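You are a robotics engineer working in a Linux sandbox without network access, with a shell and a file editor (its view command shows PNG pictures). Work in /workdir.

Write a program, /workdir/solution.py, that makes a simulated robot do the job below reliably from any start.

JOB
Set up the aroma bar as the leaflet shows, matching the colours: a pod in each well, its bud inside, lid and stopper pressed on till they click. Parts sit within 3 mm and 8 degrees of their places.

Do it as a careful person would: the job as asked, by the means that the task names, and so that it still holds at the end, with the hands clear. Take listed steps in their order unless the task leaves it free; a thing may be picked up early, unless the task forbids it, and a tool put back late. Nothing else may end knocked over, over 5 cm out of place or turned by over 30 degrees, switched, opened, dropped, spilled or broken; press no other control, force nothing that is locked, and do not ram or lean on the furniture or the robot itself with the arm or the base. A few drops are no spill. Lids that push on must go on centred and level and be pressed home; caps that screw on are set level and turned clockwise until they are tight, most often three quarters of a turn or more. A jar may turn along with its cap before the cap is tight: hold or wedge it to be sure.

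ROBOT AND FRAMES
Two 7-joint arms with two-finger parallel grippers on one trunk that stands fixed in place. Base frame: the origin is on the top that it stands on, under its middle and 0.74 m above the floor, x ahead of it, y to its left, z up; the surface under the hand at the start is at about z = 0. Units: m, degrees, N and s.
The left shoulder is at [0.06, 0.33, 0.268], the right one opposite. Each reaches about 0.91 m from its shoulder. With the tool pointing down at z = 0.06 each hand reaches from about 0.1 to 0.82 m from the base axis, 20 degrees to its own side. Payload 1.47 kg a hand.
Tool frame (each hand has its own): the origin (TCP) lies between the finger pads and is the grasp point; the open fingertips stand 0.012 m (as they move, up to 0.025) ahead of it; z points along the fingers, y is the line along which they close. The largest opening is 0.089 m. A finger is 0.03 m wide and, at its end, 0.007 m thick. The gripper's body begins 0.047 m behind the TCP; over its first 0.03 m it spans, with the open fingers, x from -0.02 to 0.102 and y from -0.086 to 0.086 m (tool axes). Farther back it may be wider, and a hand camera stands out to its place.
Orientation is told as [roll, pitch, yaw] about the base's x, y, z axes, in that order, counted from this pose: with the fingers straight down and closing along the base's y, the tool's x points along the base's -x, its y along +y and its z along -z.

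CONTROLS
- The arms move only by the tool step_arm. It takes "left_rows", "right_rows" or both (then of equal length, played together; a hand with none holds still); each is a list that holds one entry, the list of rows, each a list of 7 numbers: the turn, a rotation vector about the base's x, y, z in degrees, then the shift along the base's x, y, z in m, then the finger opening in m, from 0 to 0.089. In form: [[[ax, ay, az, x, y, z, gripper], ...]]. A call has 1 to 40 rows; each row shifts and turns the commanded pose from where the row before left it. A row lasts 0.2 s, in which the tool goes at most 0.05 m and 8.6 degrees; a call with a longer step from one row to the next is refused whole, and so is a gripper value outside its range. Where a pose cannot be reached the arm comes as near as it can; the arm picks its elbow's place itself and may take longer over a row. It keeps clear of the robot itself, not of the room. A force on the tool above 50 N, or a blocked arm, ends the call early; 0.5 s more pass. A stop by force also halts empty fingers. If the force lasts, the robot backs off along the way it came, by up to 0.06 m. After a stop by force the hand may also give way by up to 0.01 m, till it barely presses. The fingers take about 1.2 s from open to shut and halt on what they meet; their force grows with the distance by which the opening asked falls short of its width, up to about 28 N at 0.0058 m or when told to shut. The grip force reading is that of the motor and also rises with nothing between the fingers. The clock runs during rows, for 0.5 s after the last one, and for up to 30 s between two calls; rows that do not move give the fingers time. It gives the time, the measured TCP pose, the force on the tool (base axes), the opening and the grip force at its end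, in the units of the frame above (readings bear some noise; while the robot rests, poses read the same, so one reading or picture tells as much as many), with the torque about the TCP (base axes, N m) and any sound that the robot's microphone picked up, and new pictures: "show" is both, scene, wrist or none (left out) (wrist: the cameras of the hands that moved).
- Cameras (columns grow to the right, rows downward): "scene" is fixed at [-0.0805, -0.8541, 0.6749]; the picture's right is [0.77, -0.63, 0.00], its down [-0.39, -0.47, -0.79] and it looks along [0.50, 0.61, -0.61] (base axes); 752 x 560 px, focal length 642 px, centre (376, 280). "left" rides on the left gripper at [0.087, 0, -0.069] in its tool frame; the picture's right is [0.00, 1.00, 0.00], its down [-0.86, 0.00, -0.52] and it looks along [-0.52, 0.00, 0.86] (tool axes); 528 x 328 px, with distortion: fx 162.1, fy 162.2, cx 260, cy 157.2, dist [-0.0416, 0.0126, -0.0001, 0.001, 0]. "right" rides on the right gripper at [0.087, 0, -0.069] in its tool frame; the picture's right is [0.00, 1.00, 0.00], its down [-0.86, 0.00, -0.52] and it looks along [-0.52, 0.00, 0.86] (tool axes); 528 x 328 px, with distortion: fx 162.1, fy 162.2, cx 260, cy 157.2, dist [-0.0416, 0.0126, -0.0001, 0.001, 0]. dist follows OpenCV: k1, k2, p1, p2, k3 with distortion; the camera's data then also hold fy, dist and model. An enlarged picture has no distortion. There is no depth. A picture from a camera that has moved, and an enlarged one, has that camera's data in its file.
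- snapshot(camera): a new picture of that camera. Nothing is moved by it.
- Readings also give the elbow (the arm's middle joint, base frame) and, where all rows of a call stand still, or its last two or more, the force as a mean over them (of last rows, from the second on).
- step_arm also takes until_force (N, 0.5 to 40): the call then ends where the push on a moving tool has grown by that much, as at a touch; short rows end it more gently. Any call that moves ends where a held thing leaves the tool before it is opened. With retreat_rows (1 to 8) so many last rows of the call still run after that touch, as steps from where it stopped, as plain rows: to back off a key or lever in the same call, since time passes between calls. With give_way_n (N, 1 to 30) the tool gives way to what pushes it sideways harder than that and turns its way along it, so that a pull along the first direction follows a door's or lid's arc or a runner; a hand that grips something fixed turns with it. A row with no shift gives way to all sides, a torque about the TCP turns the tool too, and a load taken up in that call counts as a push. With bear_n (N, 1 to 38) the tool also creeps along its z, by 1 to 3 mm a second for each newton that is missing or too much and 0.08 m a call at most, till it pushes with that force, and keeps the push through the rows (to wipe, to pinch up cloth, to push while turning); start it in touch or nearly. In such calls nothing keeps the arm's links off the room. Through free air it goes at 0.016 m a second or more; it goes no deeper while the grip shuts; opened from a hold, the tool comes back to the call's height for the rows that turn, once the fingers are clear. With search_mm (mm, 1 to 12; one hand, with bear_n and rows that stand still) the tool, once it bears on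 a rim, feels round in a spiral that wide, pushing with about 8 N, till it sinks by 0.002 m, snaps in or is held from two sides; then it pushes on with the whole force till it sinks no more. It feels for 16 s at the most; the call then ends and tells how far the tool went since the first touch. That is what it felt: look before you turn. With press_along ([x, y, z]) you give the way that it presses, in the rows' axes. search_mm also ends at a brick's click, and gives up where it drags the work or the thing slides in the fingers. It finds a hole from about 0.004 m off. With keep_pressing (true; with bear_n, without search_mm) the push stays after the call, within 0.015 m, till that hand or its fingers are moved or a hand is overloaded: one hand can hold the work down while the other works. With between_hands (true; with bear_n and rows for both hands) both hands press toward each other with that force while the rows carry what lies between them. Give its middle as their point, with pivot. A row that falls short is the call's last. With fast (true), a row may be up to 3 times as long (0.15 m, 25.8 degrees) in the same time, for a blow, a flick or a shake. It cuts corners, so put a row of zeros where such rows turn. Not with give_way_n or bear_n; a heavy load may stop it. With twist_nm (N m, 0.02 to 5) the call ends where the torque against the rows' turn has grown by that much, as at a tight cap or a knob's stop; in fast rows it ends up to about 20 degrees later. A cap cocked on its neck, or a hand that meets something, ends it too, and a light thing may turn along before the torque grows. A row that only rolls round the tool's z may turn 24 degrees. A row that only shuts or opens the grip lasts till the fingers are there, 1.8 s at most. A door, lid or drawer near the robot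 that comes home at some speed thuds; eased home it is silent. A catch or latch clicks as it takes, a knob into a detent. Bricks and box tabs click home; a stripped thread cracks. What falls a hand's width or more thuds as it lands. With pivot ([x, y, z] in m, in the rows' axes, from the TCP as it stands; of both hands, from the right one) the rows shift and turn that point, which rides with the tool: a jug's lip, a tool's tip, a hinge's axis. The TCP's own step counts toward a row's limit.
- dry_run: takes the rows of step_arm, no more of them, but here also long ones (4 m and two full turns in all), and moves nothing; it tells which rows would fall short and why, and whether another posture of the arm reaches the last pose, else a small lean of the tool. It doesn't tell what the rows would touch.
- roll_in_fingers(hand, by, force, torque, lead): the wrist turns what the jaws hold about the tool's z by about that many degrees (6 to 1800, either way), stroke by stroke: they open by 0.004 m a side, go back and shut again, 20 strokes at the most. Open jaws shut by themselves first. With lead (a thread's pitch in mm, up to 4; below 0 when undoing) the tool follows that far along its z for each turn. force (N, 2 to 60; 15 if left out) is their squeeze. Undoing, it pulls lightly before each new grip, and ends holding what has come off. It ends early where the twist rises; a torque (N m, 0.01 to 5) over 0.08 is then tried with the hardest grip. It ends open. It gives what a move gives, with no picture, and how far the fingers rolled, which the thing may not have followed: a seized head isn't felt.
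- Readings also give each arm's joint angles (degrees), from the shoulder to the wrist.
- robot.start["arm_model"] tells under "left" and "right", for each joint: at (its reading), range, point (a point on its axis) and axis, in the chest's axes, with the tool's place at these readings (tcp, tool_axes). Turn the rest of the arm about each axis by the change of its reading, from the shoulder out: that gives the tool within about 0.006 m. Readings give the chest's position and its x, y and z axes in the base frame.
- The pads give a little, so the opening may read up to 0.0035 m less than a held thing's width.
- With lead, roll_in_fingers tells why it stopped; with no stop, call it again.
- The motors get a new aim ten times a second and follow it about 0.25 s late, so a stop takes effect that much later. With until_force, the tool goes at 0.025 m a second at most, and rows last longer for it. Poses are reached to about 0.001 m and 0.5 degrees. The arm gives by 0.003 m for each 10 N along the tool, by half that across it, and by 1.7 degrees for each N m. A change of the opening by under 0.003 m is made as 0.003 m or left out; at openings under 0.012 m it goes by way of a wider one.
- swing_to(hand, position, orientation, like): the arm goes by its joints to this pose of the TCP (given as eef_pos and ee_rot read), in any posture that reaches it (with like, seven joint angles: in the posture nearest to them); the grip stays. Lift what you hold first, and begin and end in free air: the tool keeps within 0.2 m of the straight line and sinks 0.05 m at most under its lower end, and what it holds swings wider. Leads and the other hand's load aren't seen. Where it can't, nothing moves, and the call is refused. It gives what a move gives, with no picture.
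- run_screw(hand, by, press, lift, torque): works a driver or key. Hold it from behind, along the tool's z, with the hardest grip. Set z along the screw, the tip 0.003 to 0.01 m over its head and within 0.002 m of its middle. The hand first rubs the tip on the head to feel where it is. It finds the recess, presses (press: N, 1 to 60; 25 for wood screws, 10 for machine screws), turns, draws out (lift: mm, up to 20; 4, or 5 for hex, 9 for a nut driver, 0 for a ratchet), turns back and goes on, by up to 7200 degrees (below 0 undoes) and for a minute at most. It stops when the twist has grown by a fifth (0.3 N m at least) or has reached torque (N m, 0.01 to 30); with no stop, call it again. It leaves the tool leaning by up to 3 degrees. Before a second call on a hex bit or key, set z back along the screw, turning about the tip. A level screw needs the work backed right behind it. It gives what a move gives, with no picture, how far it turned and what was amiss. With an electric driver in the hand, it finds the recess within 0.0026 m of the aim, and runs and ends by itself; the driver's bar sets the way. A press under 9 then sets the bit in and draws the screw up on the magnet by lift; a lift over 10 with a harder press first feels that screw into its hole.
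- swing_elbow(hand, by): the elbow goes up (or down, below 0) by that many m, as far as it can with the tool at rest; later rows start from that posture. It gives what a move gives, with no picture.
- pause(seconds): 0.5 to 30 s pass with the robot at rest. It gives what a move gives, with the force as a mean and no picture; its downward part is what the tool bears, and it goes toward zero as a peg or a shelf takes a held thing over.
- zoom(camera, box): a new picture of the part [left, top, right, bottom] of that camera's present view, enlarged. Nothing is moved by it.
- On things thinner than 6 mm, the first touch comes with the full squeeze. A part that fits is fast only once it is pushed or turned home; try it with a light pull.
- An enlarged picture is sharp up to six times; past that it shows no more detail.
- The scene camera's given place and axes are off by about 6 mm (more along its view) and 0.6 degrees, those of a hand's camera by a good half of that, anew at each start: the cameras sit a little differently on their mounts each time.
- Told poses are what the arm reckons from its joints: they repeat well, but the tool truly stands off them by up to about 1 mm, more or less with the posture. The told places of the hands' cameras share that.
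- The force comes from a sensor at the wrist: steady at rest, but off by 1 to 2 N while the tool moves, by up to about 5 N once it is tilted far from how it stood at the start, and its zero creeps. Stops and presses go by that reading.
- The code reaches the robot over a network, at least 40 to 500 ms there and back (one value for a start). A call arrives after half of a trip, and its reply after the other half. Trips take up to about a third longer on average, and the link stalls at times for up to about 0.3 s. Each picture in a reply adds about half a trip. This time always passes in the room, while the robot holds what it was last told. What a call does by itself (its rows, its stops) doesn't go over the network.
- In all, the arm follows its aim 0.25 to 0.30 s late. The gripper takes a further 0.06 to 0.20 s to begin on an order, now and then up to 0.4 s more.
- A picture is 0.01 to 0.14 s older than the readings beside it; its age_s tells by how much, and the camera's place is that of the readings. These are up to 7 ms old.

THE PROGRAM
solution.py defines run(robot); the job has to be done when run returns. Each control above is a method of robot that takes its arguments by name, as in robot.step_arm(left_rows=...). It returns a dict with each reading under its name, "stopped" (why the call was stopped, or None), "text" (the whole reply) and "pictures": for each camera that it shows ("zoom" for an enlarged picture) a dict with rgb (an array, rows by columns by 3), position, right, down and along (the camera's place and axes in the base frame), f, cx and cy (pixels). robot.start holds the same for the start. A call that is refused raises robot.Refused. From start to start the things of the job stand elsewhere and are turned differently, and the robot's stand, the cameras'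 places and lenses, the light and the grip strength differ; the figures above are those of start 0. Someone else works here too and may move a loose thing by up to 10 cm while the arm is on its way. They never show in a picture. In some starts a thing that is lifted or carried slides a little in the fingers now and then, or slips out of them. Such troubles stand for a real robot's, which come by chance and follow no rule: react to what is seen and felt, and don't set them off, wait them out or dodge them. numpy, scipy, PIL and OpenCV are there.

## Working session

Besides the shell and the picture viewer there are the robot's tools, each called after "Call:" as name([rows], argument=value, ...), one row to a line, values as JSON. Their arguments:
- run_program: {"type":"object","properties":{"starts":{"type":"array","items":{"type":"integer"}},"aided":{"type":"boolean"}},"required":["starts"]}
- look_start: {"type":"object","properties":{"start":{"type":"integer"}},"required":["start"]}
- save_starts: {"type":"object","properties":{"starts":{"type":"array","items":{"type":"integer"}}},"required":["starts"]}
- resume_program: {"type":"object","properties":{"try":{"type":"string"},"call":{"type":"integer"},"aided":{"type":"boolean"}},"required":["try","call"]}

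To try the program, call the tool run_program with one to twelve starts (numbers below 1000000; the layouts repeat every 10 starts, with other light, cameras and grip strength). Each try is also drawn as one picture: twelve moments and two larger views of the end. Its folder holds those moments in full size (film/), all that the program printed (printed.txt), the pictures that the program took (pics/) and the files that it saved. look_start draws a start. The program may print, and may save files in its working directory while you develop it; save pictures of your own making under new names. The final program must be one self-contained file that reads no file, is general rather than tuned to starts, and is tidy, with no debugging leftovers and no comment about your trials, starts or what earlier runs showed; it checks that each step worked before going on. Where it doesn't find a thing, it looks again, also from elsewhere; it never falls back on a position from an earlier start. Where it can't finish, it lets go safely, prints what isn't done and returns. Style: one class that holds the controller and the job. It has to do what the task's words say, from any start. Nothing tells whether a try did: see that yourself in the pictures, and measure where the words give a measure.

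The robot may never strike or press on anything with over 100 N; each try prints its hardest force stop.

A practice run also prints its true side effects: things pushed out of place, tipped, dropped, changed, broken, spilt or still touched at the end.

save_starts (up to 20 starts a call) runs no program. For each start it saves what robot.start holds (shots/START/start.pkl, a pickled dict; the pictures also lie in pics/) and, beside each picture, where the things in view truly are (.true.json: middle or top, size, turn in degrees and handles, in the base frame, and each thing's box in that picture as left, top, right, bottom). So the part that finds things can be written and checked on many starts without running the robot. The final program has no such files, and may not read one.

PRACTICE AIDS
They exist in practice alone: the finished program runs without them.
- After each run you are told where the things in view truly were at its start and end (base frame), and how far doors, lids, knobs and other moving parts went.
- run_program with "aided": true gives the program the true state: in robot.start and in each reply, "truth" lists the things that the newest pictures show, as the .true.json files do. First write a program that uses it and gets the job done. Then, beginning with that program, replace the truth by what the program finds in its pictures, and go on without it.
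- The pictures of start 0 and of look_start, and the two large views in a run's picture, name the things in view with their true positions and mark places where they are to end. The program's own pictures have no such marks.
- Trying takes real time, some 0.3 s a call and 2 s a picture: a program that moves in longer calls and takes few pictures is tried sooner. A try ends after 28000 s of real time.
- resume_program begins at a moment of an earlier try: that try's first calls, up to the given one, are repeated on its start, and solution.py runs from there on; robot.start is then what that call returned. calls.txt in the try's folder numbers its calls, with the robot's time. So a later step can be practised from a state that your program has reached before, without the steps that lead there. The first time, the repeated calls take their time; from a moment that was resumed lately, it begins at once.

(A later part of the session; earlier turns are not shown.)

```bash
cd /workdir && sed -n 420,900p core.py
```

```text
        tcps, frames = map(np.array, zip(*poses))
        joints, strain = self.postures(self.hand, tcps, frames)
        gap = self.clearance(self.hand, joints, tcps, frames, self.load_balls(), self.held and self.held.part)
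        return [pose for pose, free in zip(zip(tcps, frames, joints), np.isfinite(strain) & (gap > 0.01)) if free]

    def route(self, start, end):
        """The stops of the shortest clear way from one (TCP, frame, joints) to another."""
        def routes():
            yield [start, end]
            ways = [[start, *filter(None, pair), end]
                    for pair in product([None] + self.detours(*start[:2]), [None] + self.detours(*end[:2]))]
            yield from sorted(ways[1:], key=lambda way: sum(
                0.05 + np.linalg.norm((b[0] - a[0]) * [1, 1, 2]) for a, b in zip(way, way[1:])))

        for route in routes():
            legs = []
            for a, b in zip(route, route[1:]):
                legs.append(self.leg(a, b))
                if not legs[-1]:
                    break
            else:
                return sum(legs, [])
        raise RuntimeError("there is no clear way for the arm")

    def travel(self, tcp, frame):
        """Takes the working hand to a pose in free air; a pose that it fails to get to is shunned from then on."""
        self.rise()
        end = (tcp, frame, self.postures(self.hand, tcp[None], frame[None])[0][0])
        try:
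            for stop in self.route((*self.tool_pose(self.hand), self.joints(self.hand)), end):
                self.swing(*stop)
        except self.troubles:
            self.shunned[self.hand].append(end[2])
            raise

    def outward_pose(self, bearing, reach, pitch=0.0):
        """A high pose of the working hand, camera outward; bearings count toward the arm's own side."""
        bearing *= HANDS[self.hand]
        tcp = self.arms[self.hand].point[0] * [1, 1, 0] + self.turn(UP, bearing) @ [reach, 0, HIGH]
        return tcp, self.tool_frame(bearing + 180, pitch)

    def park(self):
        self.travel(*self.outward_pose(70, 0.42))

    def use(self, hand):
        """Makes this the working hand, once the other is out of its way."""
        if self.hand not in (None, hand):
            self.park()
        self.hand = hand

    # ---------------------------------------------------------------- pictures

    @staticmethod
    def picture_axes(picture):
        return np.column_stack([picture["right"], picture["down"], picture["along"]])

    def look(self, point=None, radius=None):
        """An enlarged picture of the surroundings of a point, or of all that lies ahead of the fingers."""
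        lens = self.lenses[self.hand]
        if point is None:
            half = lens.size / 3
            middle = np.array([lens.size[0] / 2, 0])
        else:
            tcp, frame = self.tool_pose(self.hand)
            local = lens.axes.T @ (frame.T @ (point - tcp) - lens.place)
            flat = local[:2] / local[2]
            spread = flat @ flat
            middle = lens.middle + lens.f * flat * (1 + lens.radial[0] * spread + lens.radial[1] * spread ** 2)
            half = lens.size * min(lens.f * radius * np.sqrt(1 + spread) / local[2] / lens.size[1], 0.5)
        middle = np.clip(middle, half, lens.size - half)
        box = np.round(np.r_[middle - half, middle + half]).astype(int).tolist()
        return self.view_of(self.hand, self.robot.zoom(camera=self.hand, box=box)["pictures"]["zoom"])

    def view_of(self, hand, picture):
        rgb = cv2.GaussianBlur(np.asarray(picture["rgb"], np.float32) / 255, (0, 0), 0.7)
        return Record(hand=hand, place=np.array(picture["position"]), axes=self.picture_axes(picture),
                      f=picture["f"], middle=np.array([picture["cx"], picture["cy"]]) - 0.5,
                      size=np.array(rgb.shape[1::-1]), rgb=rgb, layers={})

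    def balance_colours(self, views):
        """Takes a camera's colour cast from the nearly grey pixels of its views of the table."""
        pixels = np.vstack([view.rgb[::4, ::4].reshape(-1, 3) for view in views])
        grey = pixels[pixels.min(1) > np.maximum(0.7 * pixels.max(1), 0.1)]
        if len(grey):
            self.gains[views[0].hand] = np.median(grey[:, 1:2] / grey, 0)

    def layer(self, view, name):
        """How much each pixel has of a colour, of whiteness or of fine detail."""
        if name not in view.layers:
            hue, saturation, value = cv2.split(cv2.cvtColor(view.rgb * self.gains[view.hand], cv2.COLOR_RGB2HSV))
            if name == "white":
                layer = np.log(value * (1 - saturation) + 0.05)
            elif name == "detail":
                layer = cv2.morphologyEx(np.log(value + 0.1), cv2.MORPH_GRADIENT, np.ones((3, 3), np.uint8))
            else:
                middle, width, weight = HUES[name]
                off = np.abs((hue - middle + 180) % 360 - 180)
                layer = np.clip(3 * (1 - off / width), 0, 1) * weight * saturation * value / (value + 0.06)
            view.layers[name] = layer.astype(np.float32)
        return view.layers[name]

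    def camera(self, view):
        """Place and axes of the camera that took a view, its mounting error allowed for."""
        error = self.mount_error[view.hand]
        return view.place + view.axes @ error[:3], view.axes @ cv2.Rodrigues(error[3:])[0]

    def project(self, view, points):
        """Pixels of points, and whether each lies in the picture."""
        place, axes = self.camera(view)
        local = (points - place) @ axes
        pixels = view.middle + view.f * local[..., :2] / np.maximum(local[..., 2:], 0.01)
        return pixels, (local[..., 2] > 0.01) & ((pixels >= 0) & (pixels <= view.size - 1)).all(-1)

    def sample(self, view, name, points):
        """A layer's values at points of the room; NaN outside the picture."""
        pixels, seen = self.project(view, points)
        index = np.rint(pixels * seen[..., None]).astype(np.int32)
        return np.where(seen, self.layer(view, name)[index[..., 1], index[..., 0]], np.nan)

    # ---------------------------------------------------------------- fitting outlines

    def pieces(self, part, eye):
        """Convex pieces that, painted in turn, show a part's colour to an eye at this place in its frame.

        Each is its points, how much of the colour behind shows through it, and how much it adds.
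        """
        if part.kind == "label":
            corners = np.array([(x, y, 0) for x, y in product((-1, 1), repeat=2)]) * [*LABEL_HALF, 0]
            return [(corners + [WELLS[part.colour], LABEL_Y, PLINTH_TOP], 0, 1)]
        pieces = [(self.rings(profile), 0, 1) for profile in part.shape.outline]
        if part.kind == "lid":
            pieces.append((self.rings([(LID_WINDOW, part.shape.half if eye[2] > 0 else LID_UNDERSIDE)]), 0.1, 0))
        if part.kind == "pod" and eye[2] > POD_GLASS[0][1]:
            pieces.append((self.rings(POD_GLASS), 0.4, 0))
            if eye[2] > part.shape.half:
                mirrored = 0.7 * self.unit(eye)[2] ** 4
                pieces.append((self.rings([(POD_BORE, part.shape.half)]), (1 - mirrored) / 0.4, mirrored))
        return pieces

    def paint(self, view, part, centre, frame):
        """How a part should look: a patch of the picture, its corner, and each piece's outline (room, picture)."""
        eye = (view.place - centre) @ frame
        pieces, outlines = self.pieces(part, eye), []
        for points, _, _ in pieces:
            points = points @ frame.T + centre
            pixels = self.project(view, points)[0].astype(np.float32)
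            hull = cv2.convexHull(pixels, returnPoints=False)[:, 0]
            outlines.append((points[hull], pixels[hull]))
        rim = int(np.clip(0.005 * view.f / np.linalg.norm(eye), 3, 40))
        pixels = np.vstack([pixels for _, pixels in outlines])
        low = np.clip(pixels.min(0) - rim, 0, view.size - 1).astype(int)
        high = np.clip(pixels.max(0) + rim + 1, low + 1, view.size).astype(int)
        patch = np.zeros((high - low)[::-1], np.float32)
        for (_, kept, added), (_, pixels) in zip(pieces, outlines):
            polygon = np.rint((pixels - low) * 8).astype(np.int32)
            inside = cv2.fillConvexPoly(np.zeros(patch.shape, np.uint8), polygon, 1, shift=3) > 0
            patch[inside] = patch[inside] * kept + added
        return Record(patch=patch, low=low, high=high, rim=rim, outlines=outlines)

    @staticmethod
    def drop(image, spots, normals):
        """How much an image's value falls across each spot, going along its normal."""
        before, after = (cv2.remap(image, (spots + way * normals).astype(np.float32), None, cv2.INTER_LINEAR,
                                   borderMode=cv2.BORDER_REPLICATE) for way in (-1.5, 1.5))
        return before - after

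    def edges(self, view, part, centre, frame, span):
        """Looks across a part's expected edges, up to span either way, for where the colour changes.

        Gives points on the edges, the direction in the room that moves each across its edge, how
        far along that the edge was seen, and how clear it is (0 to 1).
        """
        place, axes = self.camera(view)
        painted = self.paint(view, part, centre, frame)
        scale = view.f / max((painted.outlines[0][0].mean(0) - place) @ axes[:, 2], 0.02)
        points, normals = [], []
        for corners, pixels in painted.outlines:
            sides = np.roll(pixels, -1, 0) - pixels
            run = np.r_[0, np.cumsum(np.linalg.norm(sides, axis=1) + 1e-6)]
            count = int(np.clip(run[-1] / scale / 0.0015, 12, 72))
            at = np.interp((np.arange(count) + 0.5) / count * run[-1], run, np.arange(len(run)))
            side, share = at.astype(int), at[:, None] % 1
            points.append(corners[side] * (1 - share) + np.roll(corners, -1, 0)[side] * share)
            normals.append(self.unit(sides[side] @ [[0, -1], [1, 0]]))
        points, normals = np.vstack(points), np.vstack(normals)
        spots, seen = self.project(view, points)
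        expected = self.drop(painted.patch, spots[:, None] - painted.low, normals[:, None])
        seen &= np.abs(expected[:, 0]) > 0.3
        normals *= np.sign(expected)
        steps = np.linspace(-1, 1, 33) * (span * scale + 2)
        drop = self.drop(self.layer(view, part.layer), spots[:, None] + steps[:, None] * normals[:, None], normals[:, None])
        drop = np.maximum(drop, 0)
        peak = np.argmax(drop * (1 - 0.6 * np.linspace(-1, 1, 33) ** 2), 1)
        near = drop ** 4 * (np.abs(steps - steps[peak, None]) < 2.5) + 1e-12
        offsets = (near * steps).sum(1) / near.sum(1) * ((points - place) @ axes[:, 2]) / view.f
        across = np.c_[normals, -(normals * (spots - view.middle)).sum(1) / view.f] @ axes.T
        clarity = np.clip((drop[np.arange(len(peak)), peak] / np.maximum(np.abs(expected[:, 0]), 0.5) - 0.05) / 0.08, 0, 1)
        return [values[seen] for values in (points, across, offsets, clarity)]

    def fit(self, views, parts, centre, frame, slack, spans=SPANS, calibrate=False):
        """Fits the edges of parts that share one pose to views.

        slack is how far the pose may be off: along x, y, z (m) and about x, y, z (degrees). With
        calibrate, the working hand's camera mounting is fitted too. Gives middle, frame and, for
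        each view, the share of the outline that lies on an edge.
        """
        prior = np.r_[slack[:3], np.radians(slack[3:]), [0.004] * 3, [0.008] * 3] * np.repeat([1, calibrate], 6)
        prior = 1 / np.maximum(prior, 1e-7) ** 2
        roughness = 0.0015 if parts[0].kind == "bud" else 0.0004
        moved = np.r_[np.zeros(6), self.mount_error[self.hand] if calibrate else np.zeros(6)]
        for span in spans:
            slopes, misses, clarities, limits = [], [], [], []
            for view in views:
                place, axes = self.camera(view)
                edges = [self.edges(view, part, centre, frame, span) for part in parts]
                points, across, miss, clarity = map(np.concatenate, zip(*edges))
                slopes.append(np.c_[across, np.cross(points - centre, across),
                                    -across @ axes, -np.cross(points - place, across) @ axes])
                misses.append(miss)
                clarities.append(clarity)
                limits.append(roughness + 0.7 * np.linalg.norm(centre - place) / view.f)
            slope, miss, clarity = np.vstack(slopes), np.concatenate(misses), np.concatenate(clarities)
            step = np.zeros(12)
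            for width in (span, span / 2, span / 4):
                weight = clarity / (1 + ((miss - slope @ step) / max(width, roughness)) ** 2) ** 2 / 0.001 ** 2
                step = np.linalg.solve(slope.T * weight @ slope + np.diag(prior),
                                       slope.T @ (weight * miss) - prior * moved)
            moved += step
            centre, frame = centre + step[:3], cv2.Rodrigues(step[3:6])[0] @ frame
            if calibrate:
                self.mount_error[self.hand] = moved[6:].copy()
        shares = [np.sum(clarity * np.exp(-0.5 * ((miss - slope @ step) / limit) ** 2)) / max(len(miss), 20)
                  for slope, miss, clarity, limit in zip(slopes, misses, clarities, limits)]
        return centre, frame, np.array(shares)

    def overlap(self, view, part, centre, frame):
        """How well a part's colour fills its shape and stays out of the surroundings (0 to 1)."""
        painted = self.paint(view, part, centre, frame)
        (left, top), (right, bottom), patch = painted.low, painted.high, painted.patch
        if patch.max() < 0.9:
            return 0.0
        own, kindred = (self.layer(view, name)[top:bottom, left:right] for name in (part.layer, part.colour))
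        around = cv2.distanceTransform((patch == 0).astype(np.uint8), cv2.DIST_L2, 3) <= painted.rim
        full = max(np.percentile(own[patch > 0.9], 60), 0.25)
        seen = np.clip(1.4 * np.where(patch > 0, own, np.maximum(own, kindred)) / full - 0.2, 0, 1) * around
        cut_off = min(1.3 * np.count_nonzero(patch) / (cv2.contourArea(painted.outlines[0][1]) + 1), 1)
        return cut_off * np.minimum(seen, patch).sum() / np.maximum(seen, patch).sum()

    # ---------------------------------------------------------------- finding things

    def probes(self, name, inset):
        """Pairs of points on a flat thing, as (layer, points where it is high, points where it is low)."""
        def border(x, y, z=0.0):
            long, short = np.linspace(-0.85, 0.85, 6), (-0.6, 0.0, 0.6)
            spots = [(t, s) for s in (-1, 1) for t in long] + [(s, t) for s in (-1, 1) for t in short]
            return np.c_[np.array(spots) * [x, y], np.full(len(spots), z)], np.c_[np.trunc(spots), np.zeros(len(spots))]

        if name == "plinth":
            pairs = []
            for colour, x in WELLS.items():
                label, out = border(*LABEL_HALF)
                label, out = label[::2] + [x, LABEL_Y, PLINTH_TOP], out[::2]
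                well = [self.rings([(radius, PLINTH_TOP)], 4) @ self.turn(UP, 45) + [x, WELL_Y, 0]
                        for radius in (0.018, 0.045)]
                pairs.append((colour, np.vstack([label - 0.003 * out, well[0]]), np.vstack([label + 0.004 * out, well[1]])))
            return pairs
        if name == "leaflet":
            lean = self.turn([1, 0, 0], 90 - LEAFLET_LEAN)
            edge, out = border(LEAFLET_HALF, LEAFLET_FACE / 2)
            edge, out = (edge + [0, LEAFLET_FACE / 2, 0]) @ lean.T, out @ lean.T
            return [("white", edge - inset * out, edge + inset * out)]
        x, y, z = SLABS[name]
        edge, out = border(x, y, 2 * z)
        if name == "dish":
            return [("detail", edge - 0.002 * out, edge + 0.012 * out)]
        return [("wood", edge - inset * out, edge + (inset + 0.004) * out)]

    def find_flat(self, name, views, spots, yaws):
        """The pose (x, y, yaw) of the plinth, dish, block or leaflet that fits best, and its score."""
        def scores(poses, inset):
            frames, total, seen = self.turn(UP, poses[:, 2]).transpose(0, 2, 1), 0.0, 0.0
            origins = (poses * [1, 1, 0])[:, None]
            pairs = self.probes(name, inset)
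            for layer, high, low in pairs:
                high, low = high @ frames + origins, low @ frames + origins
                for view in views:
                    contrast = np.clip((self.sample(view, layer, high) - self.sample(view, layer, low)) / 0.3, -1, 1)
                    total = total + np.nansum(contrast, 1) / contrast.shape[1] / len(pairs)
                    seen = seen + np.isfinite(contrast).mean(1) / len(pairs)
            return total / (seen + 0.15 * len(views))

        poses = np.array([(x, y, yaw) for (x, y), yaw in product(spots, yaws)])
        rough = np.concatenate([scores(chunk, 0.02) for chunk in np.array_split(poses, len(poses) // 4000 + 1)])
        poses = poses[np.argsort(-rough)[:24]]
        moves = np.array(list(product((0, -1, 1), repeat=3))) * [1, 1, 350]
        for step in (0.012, 0.008, 0.006, 0.004, 0.003, 0.002, 0.001):
            trials = poses[:, None] + moves * step
            score = scores(trials.reshape(-1, 3), max(1.3 * step, 0.005)).reshape(len(poses), -1)
            poses = trials[np.arange(len(poses)), score.argmax(1)]
        return poses[score.max(1).argmax()], score.max()

    @staticmethod
    def grid(middle, half, step):
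        """Spots (x, y) in a rectangle."""
        xs, ys = (np.arange(-h, h + step / 2, step) for h in np.broadcast_to(half, 2))
        return np.array(list(product(xs, ys))) + middle[:2]

    def fit_plinth(self, views, pose, calibrate=False):
        """The plinth's pose fitted to its labels, and the share of their outlines seen in each view."""
        labels = [Record(kind="label", colour=colour, layer=colour) for colour in WELLS]
        spans = (0.008, 0.006, 0.004, 0.003, 0.002, 0.0015)
        centre, frame, shares = self.fit(views, labels, pose * [1, 1, 0], self.turn(UP, pose[2]),
                                         (0.02, 0.02, 0, 0, 0, 10), spans, calibrate)
        return np.append(centre[:2], self.heading_of(frame[:, 0])), shares

    def track_plinth(self):
        """Finds the plinth again from where the hand is, and tells how far it has moved."""
        old = self.flats["plinth"]
        pose, shares = self.fit_plinth([self.look(self.on_flat("plinth", [0, -0.02, PLINTH_TOP]), 0.13)], old)
        if shares[0] < 0.45:
            views = [self.look(self.on_flat("plinth", [0, 0, 0]), 1.0)]
            pose, _ = self.find_flat("plinth", views, self.grid(old, 0.13, 0.01), old[2] + np.arange(-45, 46, 5))
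            pose, shares = self.fit_plinth(views, pose)
            if shares[0] < 0.35:
                raise RuntimeError("the plinth is not where it was")
        self.flats["plinth"] = pose
        return np.linalg.norm(pose[:2] - old[:2]) + 0.1 * abs(np.sin(np.radians(pose[2] - old[2])))

    def blobs(self, views, layer, smallest, largest, height):
        """Places where a patch of one colour and of about this size is seen, those that most views agree on first."""
        rays = []
        for view in views:
            place, axes = self.camera(view)
            mask = (cv2.blur(self.layer(view, layer), (3, 3)) > 0.17).astype(np.uint8)
            for contour in cv2.findContours(mask, cv2.RETR_EXTERNAL, cv2.CHAIN_APPROX_SIMPLE)[0]:
                middle, sides, _ = cv2.minAreaRect(contour)
                way = axes @ np.append((middle - view.middle) / view.f, 1)
                depth = (height - place[2]) / min(way[2], -0.1)
                if min(sides) > 3 and smallest < max(sides) * depth / view.f < largest:
                    rays.append((view, place, self.unit(way), place + depth * way))
        places = [ray[3] for ray in rays]
        for (view_a, a, along_a, _), (view_b, b, along_b, _) in combinations(rays, 2):
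            if view_a is not view_b and along_a @ along_b < 0.98:
                s, t = np.linalg.lstsq(np.c_[along_a, -along_b], b - a, rcond=None)[0]
                on_a, on_b = a + s * along_a, b + t * along_b
                if np.linalg.norm(on_a - on_b) < 0.015 and -0.015 < on_a[2] < 0.1:
                    places.append((on_a + on_b) / 2)
        votes = [sum(np.exp(-(np.linalg.norm(np.cross(spot - place, way)) / 0.01) ** 2) for _, place, way, _ in rays)
                 for spot in places]
        found = []
        for index in np.argsort(votes)[::-1]:
            spot = places[index]
            in_reach = min(np.linalg.norm(spot[:2] - arm.point[0, :2]) for arm in self.arms.values()) < 0.9
            if in_reach and all(np.linalg.norm(spot - other.centre) > 0.015 for other in found):
                found.append(Record(centre=spot, votes=votes[index]))
        return found

    def support_gap(self, part, centre, axis):
        """How far a part in this pose would hang over (or sink into) the surface under it."""
        levels = [0.0]
        for middle, frame, half in self.solids(part):
            level = middle[2] + (half[-1] if abs(frame[2, 2]) > 0.7 else half[0])
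            if level < centre[2] and self.distance(np.append(centre[:2], middle[2]), [(middle, frame, half)]) < 0:
                levels.append(level)
        return centre[2] - self.rest_height(part, axis) - max(levels)

    def match(self, part, views, centre, axis, slack, spans=SPANS):
        """A part's pose fitted from a guess, with a score from 0 to 1."""
        centre, frame, shares = self.fit(views, [part], centre, self.frame_of(axis), slack, spans)
        scores = [np.sqrt(share * self.overlap(view, part, centre, frame)) for view, share in zip(views, shares)]
        return Record(centre=centre, axis=frame[:, 2], score=np.mean(scores))

    def settle(self, part, views, pose):
        """The pose made level and set on its support, if it is close to that and fits as well so."""
        tilt = 90 * np.round(self.tilt_of(pose.axis) / 90)
        axis = self.turn(UP, self.heading_of(pose.axis)) @ self.turn([0, 1, 0], tilt) @ UP
        gap = self.support_gap(part, pose.centre, axis)
        if abs(tilt - self.tilt_of(pose.axis)) < 25 and abs(gap) < 0.006:
            rested = self.match(part, views, pose.centre - gap * UP, axis, (0.01, 0.01, 0, 0, 0, 20))
            if rested.score > pose.score - 0.08:
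                return Record(centre=rested.centre, axis=rested.axis, score=max(rested.score, pose.score))
        doubt = min(abs(self.support_gap(part, pose.centre, pose.axis)) * 15, 0.1)
        sunk = max(0, self.rest_height(part, pose.axis) - pose.centre[2] - 0.005)
        return Record(centre=pose.centre, axis=pose.axis, score=pose.score - 0.02 - doubt - 15 * sunk)

    def guesses(self, part, views):
        """For each patch of a part's colour and size: its middle for each way up that the part may lie."""
        shape = part.shape
        coloured = np.mean([shape.outline[0][0][1], shape.outline[0][-1][1]])
        size = 2 * max(shape.radius, shape.half)
        headings = np.arange(0, 180 if part.kind == "bud" else 360, 45.0)
        axes = [UP, -UP, *self.turn(UP, headings)[:, :, 0]]
        blobs = [blob for blob in self.blobs(views, part.layer, 0.55 * size, 1.9 * size, 0.012)
                 if not self.is_print(blob.centre)]
        return [[(blob.centre - coloured * axis, axis) for axis in axes] for blob in blobs]

    def find_part(self, part, views):
        """The best fitting pose of a loose part in close views, whichever way up it lies; None if unseen."""
        found = []
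        resting = [(pose.centre, way * pose.axis) for pose in self.leads(part, views)[:2] for way in (1, -1)]
        for guesses in filter(None, [resting] + self.guesses(part, views)[:3]):
            poses = [self.match(part, views, centre, axis, (0.02, 0.02, 0.02, 15, 15, 30)) for centre, axis in guesses]
            least = max(max(pose.score for pose in poses) - 0.15, 0.3)
            found += [self.settle(part, views, pose) for pose in poses if pose.score > least]
        best = max(found, key=lambda pose: pose.score, default=None)
        return best if best and best.score > 0.55 else None

    def leads(self, part, views):
        """Resting poses that a part seems to have in distant views, each judged on its own."""
        found = []
        for guesses in self.guesses(part, views)[:10]:
            spot = guesses[0][0]
            showing = sorted((view for view in views if self.project(view, spot)[1]),
                             key=lambda view: np.linalg.norm(view.place - spot))[:5]
            wanted, poses = (len(showing) + 1) // 2, []
            for centre, axis in guesses[:1] + guesses[2:6] if part.kind not in CLICKING else guesses[:1]:
                centre = centre - self.support_gap(part, centre, axis) * UP
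                fits = [self.match(part, [view], centre, axis, (0.008, 0.008, 0, 0, 0, 30), (0.009, 0.005, 0.002))
                        for view in showing if self.overlap(view, part, centre, self.frame_of(axis)) > 0.1]
                fits = sorted(fits, key=lambda fit: -fit.score)[:wanted]
                if fits:
                    score = sum(fit.score * abs(fit.axis @ fits[0].axis) for fit in fits) / (wanted + 0.2)
                    poses.append(Record(centre=np.mean([fit.centre for fit in fits], 0), axis=fits[0].axis,
                                        score=score - abs(self.tilt_of(axis) - part.shape.tilt) / 600))
            found += sorted(poses, key=lambda pose: -pose.score)[:1]
        return sorted((pose for pose in found if pose.score > 0.3), key=lambda pose: -pose.score)

    def is_print(self, spot):
        """Whether a patch of colour there is a picture on the leaflet, or a well or label of the plinth."""
        x, y, z = self.in_flat("leaflet", spot)
        if abs(x) < LEAFLET_HALF and z * np.tan(np.radians(LEAFLET_LEAN)) - 0.006 < y < 0.3:
            return True
        x, y, z = self.in_flat("plinth", spot)
        return abs(x) < SLABS["plinth"][0] and abs(y) < SLABS["plinth"][1] and z < PLINTH_TOP + 0.004

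    def survey(self):
        """Looks the whole table over from above with both hands and maps what is on it."""
        views = []
        for hand in sorted(HANDS, key=lambda hand: hand != self.hand):
            self.use(hand)
            self.rise()
            self.set_opening(0.014)
            for lookout in LOOKOUTS:
                self.travel(*self.outward_pose(*lookout))
                views.append(self.look())
            self.balance_colours(views[-len(LOOKOUTS):][:3])
        self.map_flats(views)
        self.use(min(HANDS, key=lambda hand: np.linalg.norm(self.flats["plinth"][:2] - self.arms[hand].point[0, :2])))
        self.calibrate()
        self.map_parts(views, [part for part in self.parts if not part.placed])
        self.map_rest(views)

    def map_flats(self, views):
        """Finds the plinth and the leaflet in distant views."""
        middles = [blob.centre[:2] for blob in self.blobs(views, "orange", 0.03, 0.15, PLINTH_TOP)[:12]]
        spots = np.vstack([self.grid(middle, 0.04, 0.02) for middle in middles] or [self.grid(*TABLE, 0.025)])
        for name, spots, yaws in (("plinth", spots, np.arange(0, 360, 8)),
                                  ("leaflet", self.grid(*TABLE, 0.025), np.arange(-200, 21, 8))):
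            pose, score = self.find_flat(name, views, spots, yaws)
            if score > 0.15:
                self.flats[name] = pose
            elif name not in self.flats:
                raise RuntimeError(f"the {name} was not found")

    def map_parts(self, views, parts):
        """Gives each of these parts the place that fits it best and that no other part fits better."""
        for part in parts:
            part.pose = None
        claims = [(part, pose) for part in parts for pose in self.leads(part, views)]
        for part, pose in sorted(claims, key=lambda claim: -claim[1].score - 10 * claim[0].shape.radius):
            taken = [(other.pose.centre, 0.85 * (other.shape.radius + part.shape.radius))
                     for other in self.parts if other.pose and other.colour == part.colour and not other.placed]
            taken += [(spot, 0.015) for spot in part.ruled_out[-4:]]
            if not part.pose and all(np.linalg.norm((pose.centre - spot)[:2]) > room for spot, room in taken):
                part.pose = pose

    def map_rest(self, views):
        """Finds the block, the dish and whatever else the fingers have to keep clear of."""
        buds = [part.pose.centre for part in self.parts if part.kind == "bud" and part.pose and not part.placed]
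        near = self.flats.get("dish", np.median(buds or [TABLE[0]], 0))
        for name, spots, step in (("block", self.grid(*TABLE, 0.025), 20), ("dish", self.grid(near, 0.1, 0.008), 6)):
```

```bash
cd /workdir && sed -n 900,1400p core.py
```

```text
        for name, spots, step in (("block", self.grid(*TABLE, 0.025), 20), ("dish", self.grid(near, 0.1, 0.008), 6)):
            pose, score = self.find_flat(name, views, spots, np.arange(0, 180, step))
            if score > 0.1:
                self.flats[name] = pose
        self.clutter = []
        for colour in WELLS:
            for blob in self.blobs(views, colour, 0.04, 0.13, 0.03):
                foot = np.append(blob.centre[:2], 0.003)
                if blob.votes > 1.3 and self.distance(foot, self.solids()) > 0.02 and not self.is_print(foot):
                    self.clutter.append(foot[:2])
        if self.table is None:
            known = [part.pose.centre[:2] for part in self.parts if part.pose]
            known += [pose[:2] for pose in self.flats.values()] + [arm.point[0, :2] for arm in self.arms.values()]
            self.table = cv2.convexHull(np.array(known, np.float32))

    def viewpoints(self, hand, point, angles, height, yaws=YAWS, part=None):
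        """The cheapest poses, all turned alike, that show a point at these angles off the tool's axis."""
        lens, choices = self.lenses[hand], []
        for pitch in (0, 15, -15, 30, -30):
            frames = self.tool_frame(yaws, pitch)
            low = self.lifted(np.tile(point, (len(yaws), 1)), frames, self.hand_balls(FULL_OPENING), height)
            stages, hidden = [], 0.0
            for angle in angles:
                sight = frames @ self.turn([0, 1, 0], -np.clip(angle + pitch, 0, 50)) @ UP
                rise = low[:, 2] + (frames @ lens.place)[:, 2] - point[2]
                cameras = point + sight * (rise / sight[:, 2])[:, None]
                stages.append((cameras - frames @ lens.place, frames, FULL_OPENING, None))
                line = point - sight[:, None] * np.linspace(0.02, 0.14, 13)[:, None]
                gap = self.distance(line, self.solids(part) + self.robot_solids()).min(1)
                hidden = hidden + np.clip(1 - gap / 0.025, 0, 1.5)
            choices.append(self.best_choice(hand, stages, extra=hidden + abs(pitch) / 10))
            if choices[-1] and choices[-1].cost < 3:
                break
        return self.cheapest(choices)

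    def calibrate(self):
        """Finds how the working hand's camera sits on its mount, from views of the plinth from all sides."""
        for _ in range(3):
            if self.hand in self.calibrated:
                return
            self.set_opening(FULL_OPENING)
            shoulder = self.arms[self.hand].point[0]
            labels = [self.on_flat("plinth", [x, LABEL_Y, PLINTH_TOP]) for x in WELLS.values()]
            outward = self.heading_of(labels[1] - shoulder) + 180
            views = []
            for turned, height in ((-120, 0.1), (-40, 0.17), (40, 0.09), (120, 0.15)):
                yaws = outward + turned + np.array([0.0, -15, 15, -30, 30])
                choices = (self.viewpoints(self.hand, labels[index], [angle], height, yaws)
                           for index, angle in product((1, 0, 2), (18, 0, 35)))
                choice = next(filter(None, choices), None)
                if choice:
                    self.travel(*choice.poses[0])
                    views.append(self.look(labels[1], 0.12))
            if len(views) < 2:
                break
            old = self.flats["plinth"]
            pose, _ = self.find_flat("plinth", views[-1:], self.grid(old, 0.12, 0.01), old[2] + np.arange(-40, 41, 5))
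            pose, shares = self.fit_plinth(views, pose, calibrate=True)
            if shares.min() > 0.3:
                self.flats["plinth"] = pose
                break
            self.mount_error[self.hand] = np.zeros(6)
        self.calibrated.add(self.hand)

    def inspect(self, part, hands, wide=False):
        """Two views of where a part is thought to be, one from above and one aslant."""
        angles, height, radius = ((0, 24), 0.2, 0.22) if wide else ((8, 42), 0.06, part.shape.radius + 0.03)
        for allowed in (hands, HANDS):
            choice = self.cheapest(self.viewpoints(hand, part.pose.centre, angles, height, part=part) for hand in allowed)
            if choice:
                break
        else:
            return []
        self.use(choice.hand)
        self.calibrate()
        self.rise()
        if self.opening[self.hand] < FULL_OPENING:
            self.set_opening(FULL_OPENING)
        views = []
        for pose in choice.poses:
            self.travel(*pose)
            views.append(self.look(part.pose.centre, radius))
        return views

    def is_seated(self, part, views):
        """Whether close views show a part in its place, centred and level, or a bud inside its pod."""
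        seat = self.seat_of(part)
        if part.kind == "bud":
            spots = self.rings([(radius, -0.003) for radius in np.sqrt(np.linspace(0.05, 1, 10)) * 0.016]) + seat.centre
            part.rough = np.mean(self.sample(views[0], "detail", spots) > 0.1)
            return True
        pose = self.match(part, views, seat.centre + 0.001 * UP, UP, (0.003, 0.003, 0.003, 4, 4, 0))
        part.seen = pose
        off = pose.centre - seat.centre
        return pose.score > 0.5 and np.hypot(*off[:2]) < 0.0025 and abs(off[2]) < 0.0038 and self.tilt_of(pose.axis) < 6

    def locate(self, part):
        """Finds a part's exact pose where it was last seen, else round there, else anywhere.

        Tells whether it sits in its place.
        """
        for search in ("around", "around", "everywhere", None):
            if part.pose:
                near_seat = np.linalg.norm((part.pose.centre - self.seat_of(part).centre)[:2]) < 0.035
                move = None if near_seat else self.plan_to_seat(part)
                if near_seat:
                    part.pose = self.seat_of(part)
                views = self.inspect(part, [move.hand] if move else HANDS)
                if views and near_seat:
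                    if self.track_plinth() > 0.004:
                        part.pose = self.seat_of(part)
                        continue
                    if self.is_seated(part, views):
                        return True
                pose = self.find_part(part, views)
                if pose:
                    part.pose = pose
                    return False
                part.ruled_out.append(part.pose.centre)
            if search == "around" and part.pose:
                self.map_parts(self.inspect(part, HANDS, wide=True), [part])
            elif search == "everywhere":
                self.survey()
        raise RuntimeError("it was not found")

    # ---------------------------------------------------------------- planning grips

    def grip_spot(self, part, axis, limits, bias):
        """Where in the tool frame a part's middle is best held, or None.

        axis is the part's axis in the tool frame. Each limit is the upward direction in that frame
        and how far below the part's middle the fingertips' corners may then reach. bias moves the
        part toward one edge of the pads.
        """
        spots = self.grid(np.zeros(2), 0.025, 0.0005)
        spots = np.c_[spots[:, 0], np.zeros(len(spots)), spots[:, 1]]
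        for up, reach in limits:
            spots = spots[FINGER_HALF_WIDTH * abs(up[0]) + part.shape.radius * abs(up[1]) + spots @ up <= reach + 1e-6]
        if not len(spots):
            return None
        wall = spots[:, None] + np.linspace(*part.shape.wall, 25)[:, None] * axis
        inside = np.minimum(FINGER_HALF_WIDTH - np.abs(wall[..., 0]), np.minimum(-wall[..., 2], 0.034 + wall[..., 2]))
        hold = np.sqrt(np.clip(inside / 0.008, 0, 1)).mean(1)
        best = np.argmax(hold - (100 if bias else 3) * np.abs(spots[:, 0] - bias))
        return spots[best] + self.tip_length(2 * part.shape.radius) * UP if hold[best] > 0.15 else None

    def put_choice(self, hand, grip, goal, start=None, yaws=YAWS, extra=0.0):
        """The best turn about the vertical for setting a part's middle at a goal.

        A grip is a part, its middle and axis in the tool frame, and the tool frame for setting it down.
        """
        part, stages = grip.part, []
        for grip in [grip] + self.righting_grip(part, grip.frame @ grip.axis):
            frames = self.turn(UP, yaws) @ grip.frame
            tcps = goal - frames @ grip.centre
            opening = 2 * part.shape.radius + 0.01
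            balls = np.vstack([self.hand_balls(opening), self.part_balls(part, grip)])
            stages += [(self.lifted(tcps, frames, balls, 0.02), frames, opening, part),
                       (tcps + 0.004 * UP, frames, opening, part)]
        return self.best_choice(hand, stages, start, extra)

    def plan_move(self, part, tilt, reach, goals):
        """The cheapest grip with which a hand can take a part and set it, with its axis at this tilt, on a goal.

        goals gives each hand's possible places for the part's middle.
        """
        pose, shape = part.pose, part.shape
        change = tilt - self.tilt_of(pose.axis)
        heading = self.heading_of(pose.axis)
        on_end = abs(pose.axis[2]) > (0.95 if abs(change) < 20 else 0.998)
        yaws = heading + (YAWS if on_end else np.array([0.0, 180.0]))
        if abs(change) < 20:
            pitches = (0, 10, -10, 20, -20, 30, -30)
        else:
            pitches = [side * share * abs(change) for share in (0.39, 0.33, 0.45) for side in (-1, 1)]
        best = None
        for (rank, pitch), bias, play in product(enumerate(pitches), (0, 0.008, -0.008), (0.016, 0.008)):
            base = (rank + 1) // 2 * 1.2 + 2.0 * bool(bias) + 2.0 * (play < 0.01)
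            if best and base + 1.0 > best.cost:
                continue
            set_down = self.tool_frame(yaws, pitch)
            if on_end and abs(change) >= 20:
                frames = self.tool_frame(yaws, pitch - np.sign(pitch) * abs(change))
            else:
                frames = self.turn(self.frame_of(pose.axis)[:, 1], -change) @ set_down
            axis = frames[0].T @ pose.axis
            limits = [(frame[2], self.rest_height(part, pose.axis) - 0.0025) for frame in frames]
            spot = self.grip_spot(part, axis, limits + [(set_down[0][2], reach)], bias)
            if spot is None:
                continue
            opening = 2 * shape.radius + play + 0.003 * (part.kind == "bud")
            tcps = pose.centre - frames @ spot
            balls = np.vstack([self.hand_balls(opening), self.part_balls(part, Record(centre=spot, axis=axis))])
            stages = [(self.lifted(tcps, frames, balls, 0.04), frames, opening, part),
                      (tcps + 0.025 * UP, frames, opening, part), (tcps, frames, opening, part)]
            for hand in goals:
                take = self.best_choice(hand, stages, extra=base)
                if not take:
                    continue
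                take.opening = opening
                take.grip = Record(part=part, centre=spot, axis=frames[take.index].T @ pose.axis, frame=set_down[take.index])
                for goal in goals[hand]:
                    put = self.put_choice(hand, take.grip, goal, take.joints)
                    if put:
                        take.goal, take.cost = goal, take.cost + put.cost
                        best = self.cheapest([best, take])
                        break
        return best

    def righting_grip(self, part, axis):
        """The grip (in a list) that will stand a part up from its side; none if it is not to lie so."""
        if part.shape.tilt or abs(axis[2]) > 0.7:
            return []
        frame = self.tool_frame(self.heading_of(axis), 55)
        centre = self.tip_length(2 * part.shape.radius) * UP - 0.006 * frame[2]
        return [Record(part=part, centre=centre, axis=frame.T @ axis, frame=frame)]

    def release_point(self, part):
        """Where a part's middle is when it is let go; the fingers do not fit into a pod."""
        centre = self.seat_of(part).centre
        if part.kind == "bud":
            centre[2] = POD_RIM + part.shape.reach + 0.0015
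        return centre

    def plan_to_seat(self, part):
        if abs(self.tilt_of(part.pose.axis) - part.shape.tilt) >= 20:
            return None
        return self.plan_move(part, part.shape.tilt, part.shape.reach, {hand: [self.release_point(part)] for hand in HANDS})

    def free_spots(self, part, hands):
        """A few roomy places on the table, near the part, that these hands reach with ease."""
        spots = self.grid(*TABLE, 0.02)
        spots = spots[[cv2.pointPolygonTest(self.table, spot, False) > 0 for spot in spots.tolist()]]
        spots = np.c_[spots, np.zeros(len(spots))]
        room = self.distance(spots + 0.005 * UP, self.solids(part) + self.robot_solids())
        cost = np.linalg.norm(spots - part.pose.centre, axis=1) - 6 * np.minimum(room, 0.11)
        for hand in hands:
            reach = np.linalg.norm((spots - self.arms[hand].point[0])[:, :2], axis=1)
            cost += 8 * np.maximum(np.abs(reach - 0.46) - 0.16, 0)
        chosen = []
        for index in np.argsort(cost):
            if room[index] > part.shape.radius + 0.02 and all(np.linalg.norm(spots[index] - s) > 0.05 for s in chosen):
                chosen.append(spots[index])
        return chosen[:5]

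    def plan_to_table(self, part):
        """A move to a free place: one that turns the part toward its right way up if possible, else a plain one."""
        now, wanted = self.tilt_of(part.pose.axis), part.shape.tilt
        if abs(now - wanted) > 115:
            wanted = 105 if part.kind == "stopper" else 90
        for tilt in dict.fromkeys((wanted, 90 * round(now / 90))):
            height = self.rest_height(part, self.turn([0, 1, 0], tilt) @ UP)
            hand_over = abs(now - part.shape.tilt) < 20
            goals = {hand: [spot + height * UP for spot in self.free_spots(part, HANDS if hand_over else [hand])]
                     for hand in HANDS}
            move = self.plan_move(part, tilt, height - 0.002, goals)
            if move:
                return move
        raise RuntimeError("no hand can get hold of it")

    # ---------------------------------------------------------------- handling parts

    def last_look(self, part, pose):
        """Makes sure, just before touching a part, that nobody has moved it."""
        views = [self.look(pose.centre, part.shape.radius + 0.025)]
        seen = self.match(part, views, pose.centre, pose.axis, (0.003, 0.003, 0, 0, 0, 0))
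        if seen.score < 0.4 or np.linalg.norm(seen.centre - pose.centre) > 0.005:
            raise RuntimeError("it is no longer where it was seen")

    def take(self, part, move):
        """Picks a part up as planned."""
        self.use(move.hand)
        self.calibrate()
        hover, frame = move.poses[0]
        self.travel(hover, frame)
        self.last_look(part, part.pose)
        self.set_opening(move.opening)
        target = move.poses[-1][0]
        above = target + 2 * self.rest_height(part, part.pose.axis) * UP
        if self.shift(above, until_force=6) or self.shift(target, 0.002 if part.kind == "bud" else 0.004, until_force=4):
            if self.reading("eef_pos")[2] > target[2] + 0.002:
                self.shunned[self.hand].append(move.joints)
                raise RuntimeError("the fingers met something on the way down")
        if part.kind == "bud":
            self.close_gently()
        else:
            self.set_opening(2 * part.shape.radius - 0.012)
        if not self.holds(part) or self.reading("width") > 2 * part.shape.radius + 0.005:
            self.set_opening(move.opening)
            self.shunned[self.hand].append(move.joints)
            raise RuntimeError("the fingers did not close on it properly")
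        tcp, frame = self.tool_pose(self.hand)
        self.held, self.clicked, part.ruled_out = move.grip, False, []
        self.held.centre = frame.T @ (part.pose.centre - tcp) * [1, 0, 1]
        self.shift(hover, 0.015)

    def close_gently(self):
        """Closes on a bud in small steps until it is just held; a firm grip would crush it."""
        opening = 0.0205
        while opening > 0.012:
            self.set_opening(opening)
            force = self.reading("grip_force")
            if force > 2.0:
                return
            if force > 0.6:
                self.set_opening(opening + 0.0035)
            opening -= 0.0012 if force > 0.6 else 0.003

    def has_slid(self):
        """Looks at the held part; if it has slid or turned in the fingers, allows for that."""
        held, part, (tcp, frame) = self.held, self.held.part, self.tool_pose(self.hand)
        centre, axis = tcp + frame @ held.centre, frame @ held.axis
        views = [self.look(centre, max(part.shape.radius, part.shape.half) + 0.018)]
        seen = max((self.match(part, views, centre - sunk * UP, self.turn(frame[:, 1], swung) @ axis,
                               (0.001, 0.001, 0.003, 4, 4, 0))
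                    for sunk, swung in product((0, 0.007), (0, -18, 18))), key=lambda pose: pose.score)
        held.seen = Record(centre=frame.T @ (seen.centre - tcp), axis=frame.T @ seen.axis, score=seen.score)
        change = max(np.linalg.norm(seen.centre - centre), part.shape.radius * np.linalg.norm(seen.axis - axis))
        if seen.score < 0.5 or change < (0.005 if part.kind == "bud" else 0.0017):
            return False
        wanted = self.tilt_of(held.frame @ held.axis)
        held.centre, held.axis = frame.T @ (seen.centre - tcp) * [1, 0, 1], self.unit(frame.T @ seen.axis * [1, 0, 1])
        axis = held.frame @ held.axis
        held.frame = self.turn(self.frame_of(axis)[:, 1], wanted - self.tilt_of(axis)) @ held.frame
        return True

    def lower(self, target):
        """Lowers the held part to a target or a little beyond, until it meets what is under it."""
        above = target + 0.013 * UP
        if not self.shift(above, until_force=5):
            self.shift(above + (above - self.reading("eef_pos")) * [1, 1, 0])
            stride = 0.001 if self.held.part.kind == "bud" else 0.002
            self.shift(self.aim[self.hand] - 0.02 * UP, stride, until_force=3.5)

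    def push(self, force, rest):
        """Pushes down in small steps, giving way sideways, until a click or until the force is reached."""
        start = self.reading("eef_pos")
        for _ in range(16):
            load = self.reading("wrist_force") - rest
            if self.clicked or load[2] > force - 1 or self.reading("eef_pos")[2] < start[2] - 0.014:
                break
            step = np.append(np.clip(load[:2] * 0.00012, -0.001, 0.001), -min(0.003, (force - load[2]) * 0.0004))
            if self.shift(self.aim[self.hand] + step):
                break
        self.shift(self.reading("eef_pos"))

    def let_go(self):
        """Opens the fingers a little and lifts them clear."""
        part, (tcp, frame) = self.held.part, self.tool_pose(self.hand)
        part.pose = Record(centre=tcp + frame @ self.held.centre, axis=frame @ self.held.axis)
        self.held = None
        self.set_opening(2 * part.shape.radius + 0.012)
        self.rise(0.04)

    def set_on_table(self, spots):
        """Sets the held part down on the first of these spots that the hand can reach."""
        for _ in range(3):
            height = self.rest_height(self.held.part, self.held.frame @ self.held.axis)
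            puts = (self.put_choice(self.hand, self.held, np.append(spot[:2], height)) for spot in spots)
            put = next(filter(None, puts), None)
            if not put:
                raise RuntimeError("no free place can be reached")
            self.travel(*put.poses[0])
            if not self.has_slid():
                break
        self.lower(put.poses[1][0] - 0.004 * UP)
        self.let_go()

    def carry_to_seat(self, part):
        """Carries the held part over its place, aiming by fresh looks at plinth and part; gives the TCP's target."""
        for _ in range(5):
            yaws, extra = YAWS, 0.0
            if part.kind == "bud":
                yaws = YAWS + self.flats["plinth"][2] - self.heading_of(self.held.frame @ self.held.axis)
                extra = 5.0 * (YAWS % 180 > 0)
            put = self.put_choice(self.hand, self.held, self.release_point(part), None, yaws, extra)
            if not put:
                raise RuntimeError("its place cannot be reached with this grip")
            hover, frame = put.poses[0]
            self.travel(hover, frame)
            if self.track_plinth() < 0.005 and not self.has_slid():
                target = self.release_point(part) - self.tool_pose(self.hand)[1] @ self.held.centre
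                self.shift(np.append(target[:2], hover[2]))
                return target
        raise RuntimeError("it does not stay put in the fingers")

    def set_in_place(self, part):
        """Sets the held part into its place, feeling round for that if it does not go in."""
        for offset in np.vstack([np.zeros((2, 3)), self.rings([(0.0015, 0), (0.003, 0)], 4)]):
            target = self.carry_to_seat(part) + offset
            rest = self.reading("wrist_force")
            if part.kind == "bud":
                self.shift(target, 0.002, until_force=3.5)
            else:
                self.lower(target)
                self.push(7, rest)
            if self.reading("eef_pos")[2] < target[2] + 0.0037:
                return self.let_go()
        raise RuntimeError("it does not go in")

    def empty_hand(self):
        """After a mishap, sets down whatever is still held: on a free place, else where the hand is."""
        with suppress(*self.troubles):
            if self.held:
                self.set_on_table(self.free_spots(self.held.part, [self.hand]))
        with suppress(*self.troubles):
            if self.held:
                self.shift(self.aim[self.hand] * [1, 1, 0], until_force=4)
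                self.let_go()

    def press_home(self, part):
        """Presses on a lid or stopper with the fingertips until it clicks."""
        opening = 0.02 if part.kind == "lid" else 0.0
        top = self.seat_of(part).centre + part.shape.half * UP
        choices = []
        for pitch in (0, 10, -10, 20, -20, 30, -30):
            frames = self.tool_frame(YAWS, pitch)
            tcps = top - frames @ [-np.sign(pitch) * FINGER_HALF_WIDTH, 0, self.tip_length(opening)]
            stages = [(self.lifted(tcps, frames, self.hand_balls(opening), 0.02), frames, opening, part),
                      (tcps + 0.004 * UP, frames, opening, part)]
            choices.append(self.best_choice(self.hand, stages, extra=abs(pitch) / 8))
        choice = self.cheapest(choices)
        if not choice:
            raise RuntimeError("it cannot be reached for pressing")
        self.set_opening(opening)
        self.travel(*choice.poses[0])
        self.last_look(part, self.seat_of(part))
        rest = self.reading("wrist_force")
        self.shift(choice.poses[1][0] - 0.008 * UP, 0.003, until_force=4)
        self.push(42, rest)
        self.rise(0.02)

    def bring(self, part):
        """Takes a part to its place, or first to a free spot to turn it or to get a better hold."""
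        move = self.plan_to_seat(part)
        if move:
            self.take(part, move)
            self.set_in_place(part)
        else:
            move = self.plan_to_table(part)
            self.take(part, move)
            self.set_on_table([move.goal])

    # ---------------------------------------------------------------- the job

    def install(self, part):
        """Looks at a part and does what it needs, until it is seen in its place and has clicked if it should."""
        self.clicked, presses, mishaps = False, 0, 0
        for _ in range(16):
            try:
                if not self.locate(part):
                    self.bring(part)
                elif self.clicked or part.kind not in CLICKING:
                    part.placed = True
                    return
                elif presses < 3:
                    self.press_home(part)
                    presses += 1
                else:
                    print(f"The {part.name} does not click.")
                    return
            except self.troubles as trouble:
                print(f"The {part.name}: {trouble}.")
                self.empty_hand()
                mishaps += 1
                if mishaps == 8:
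                    return
                if mishaps % 3 == 0 and part.pose:
                    self.survey()

    def prepare(self):
        """Lifts both hands above everything and moves the right one out of the way."""
        for self.hand in HANDS:
            self.shift(np.append(self.aim[self.hand][:2], HIGH), 0.04)
        tcp, frame = self.outward_pose(70, 0.42)
        self.swing(tcp, frame, self.postures(self.hand, tcp[None], frame[None])[0][0])
        self.hand = "left"

    def run(self):
        try:
            self.prepare()
            self.survey()
            for index, part in enumerate(self.parts):
                if all(earlier.placed for earlier in self.parts[:index] if earlier.colour == part.colour):
                    self.install(part)
        except self.troubles as trouble:
            print(f"Giving up: {trouble}.")
        with suppress(*self.troubles):
            self.park()
        missing = [part.name for part in self.parts if not part.placed]
        print(f"Not done: {', '.join(missing)}." if missing else "The aroma bar is set up.")


def run(robot):
    AromaBar(robot).run()
```

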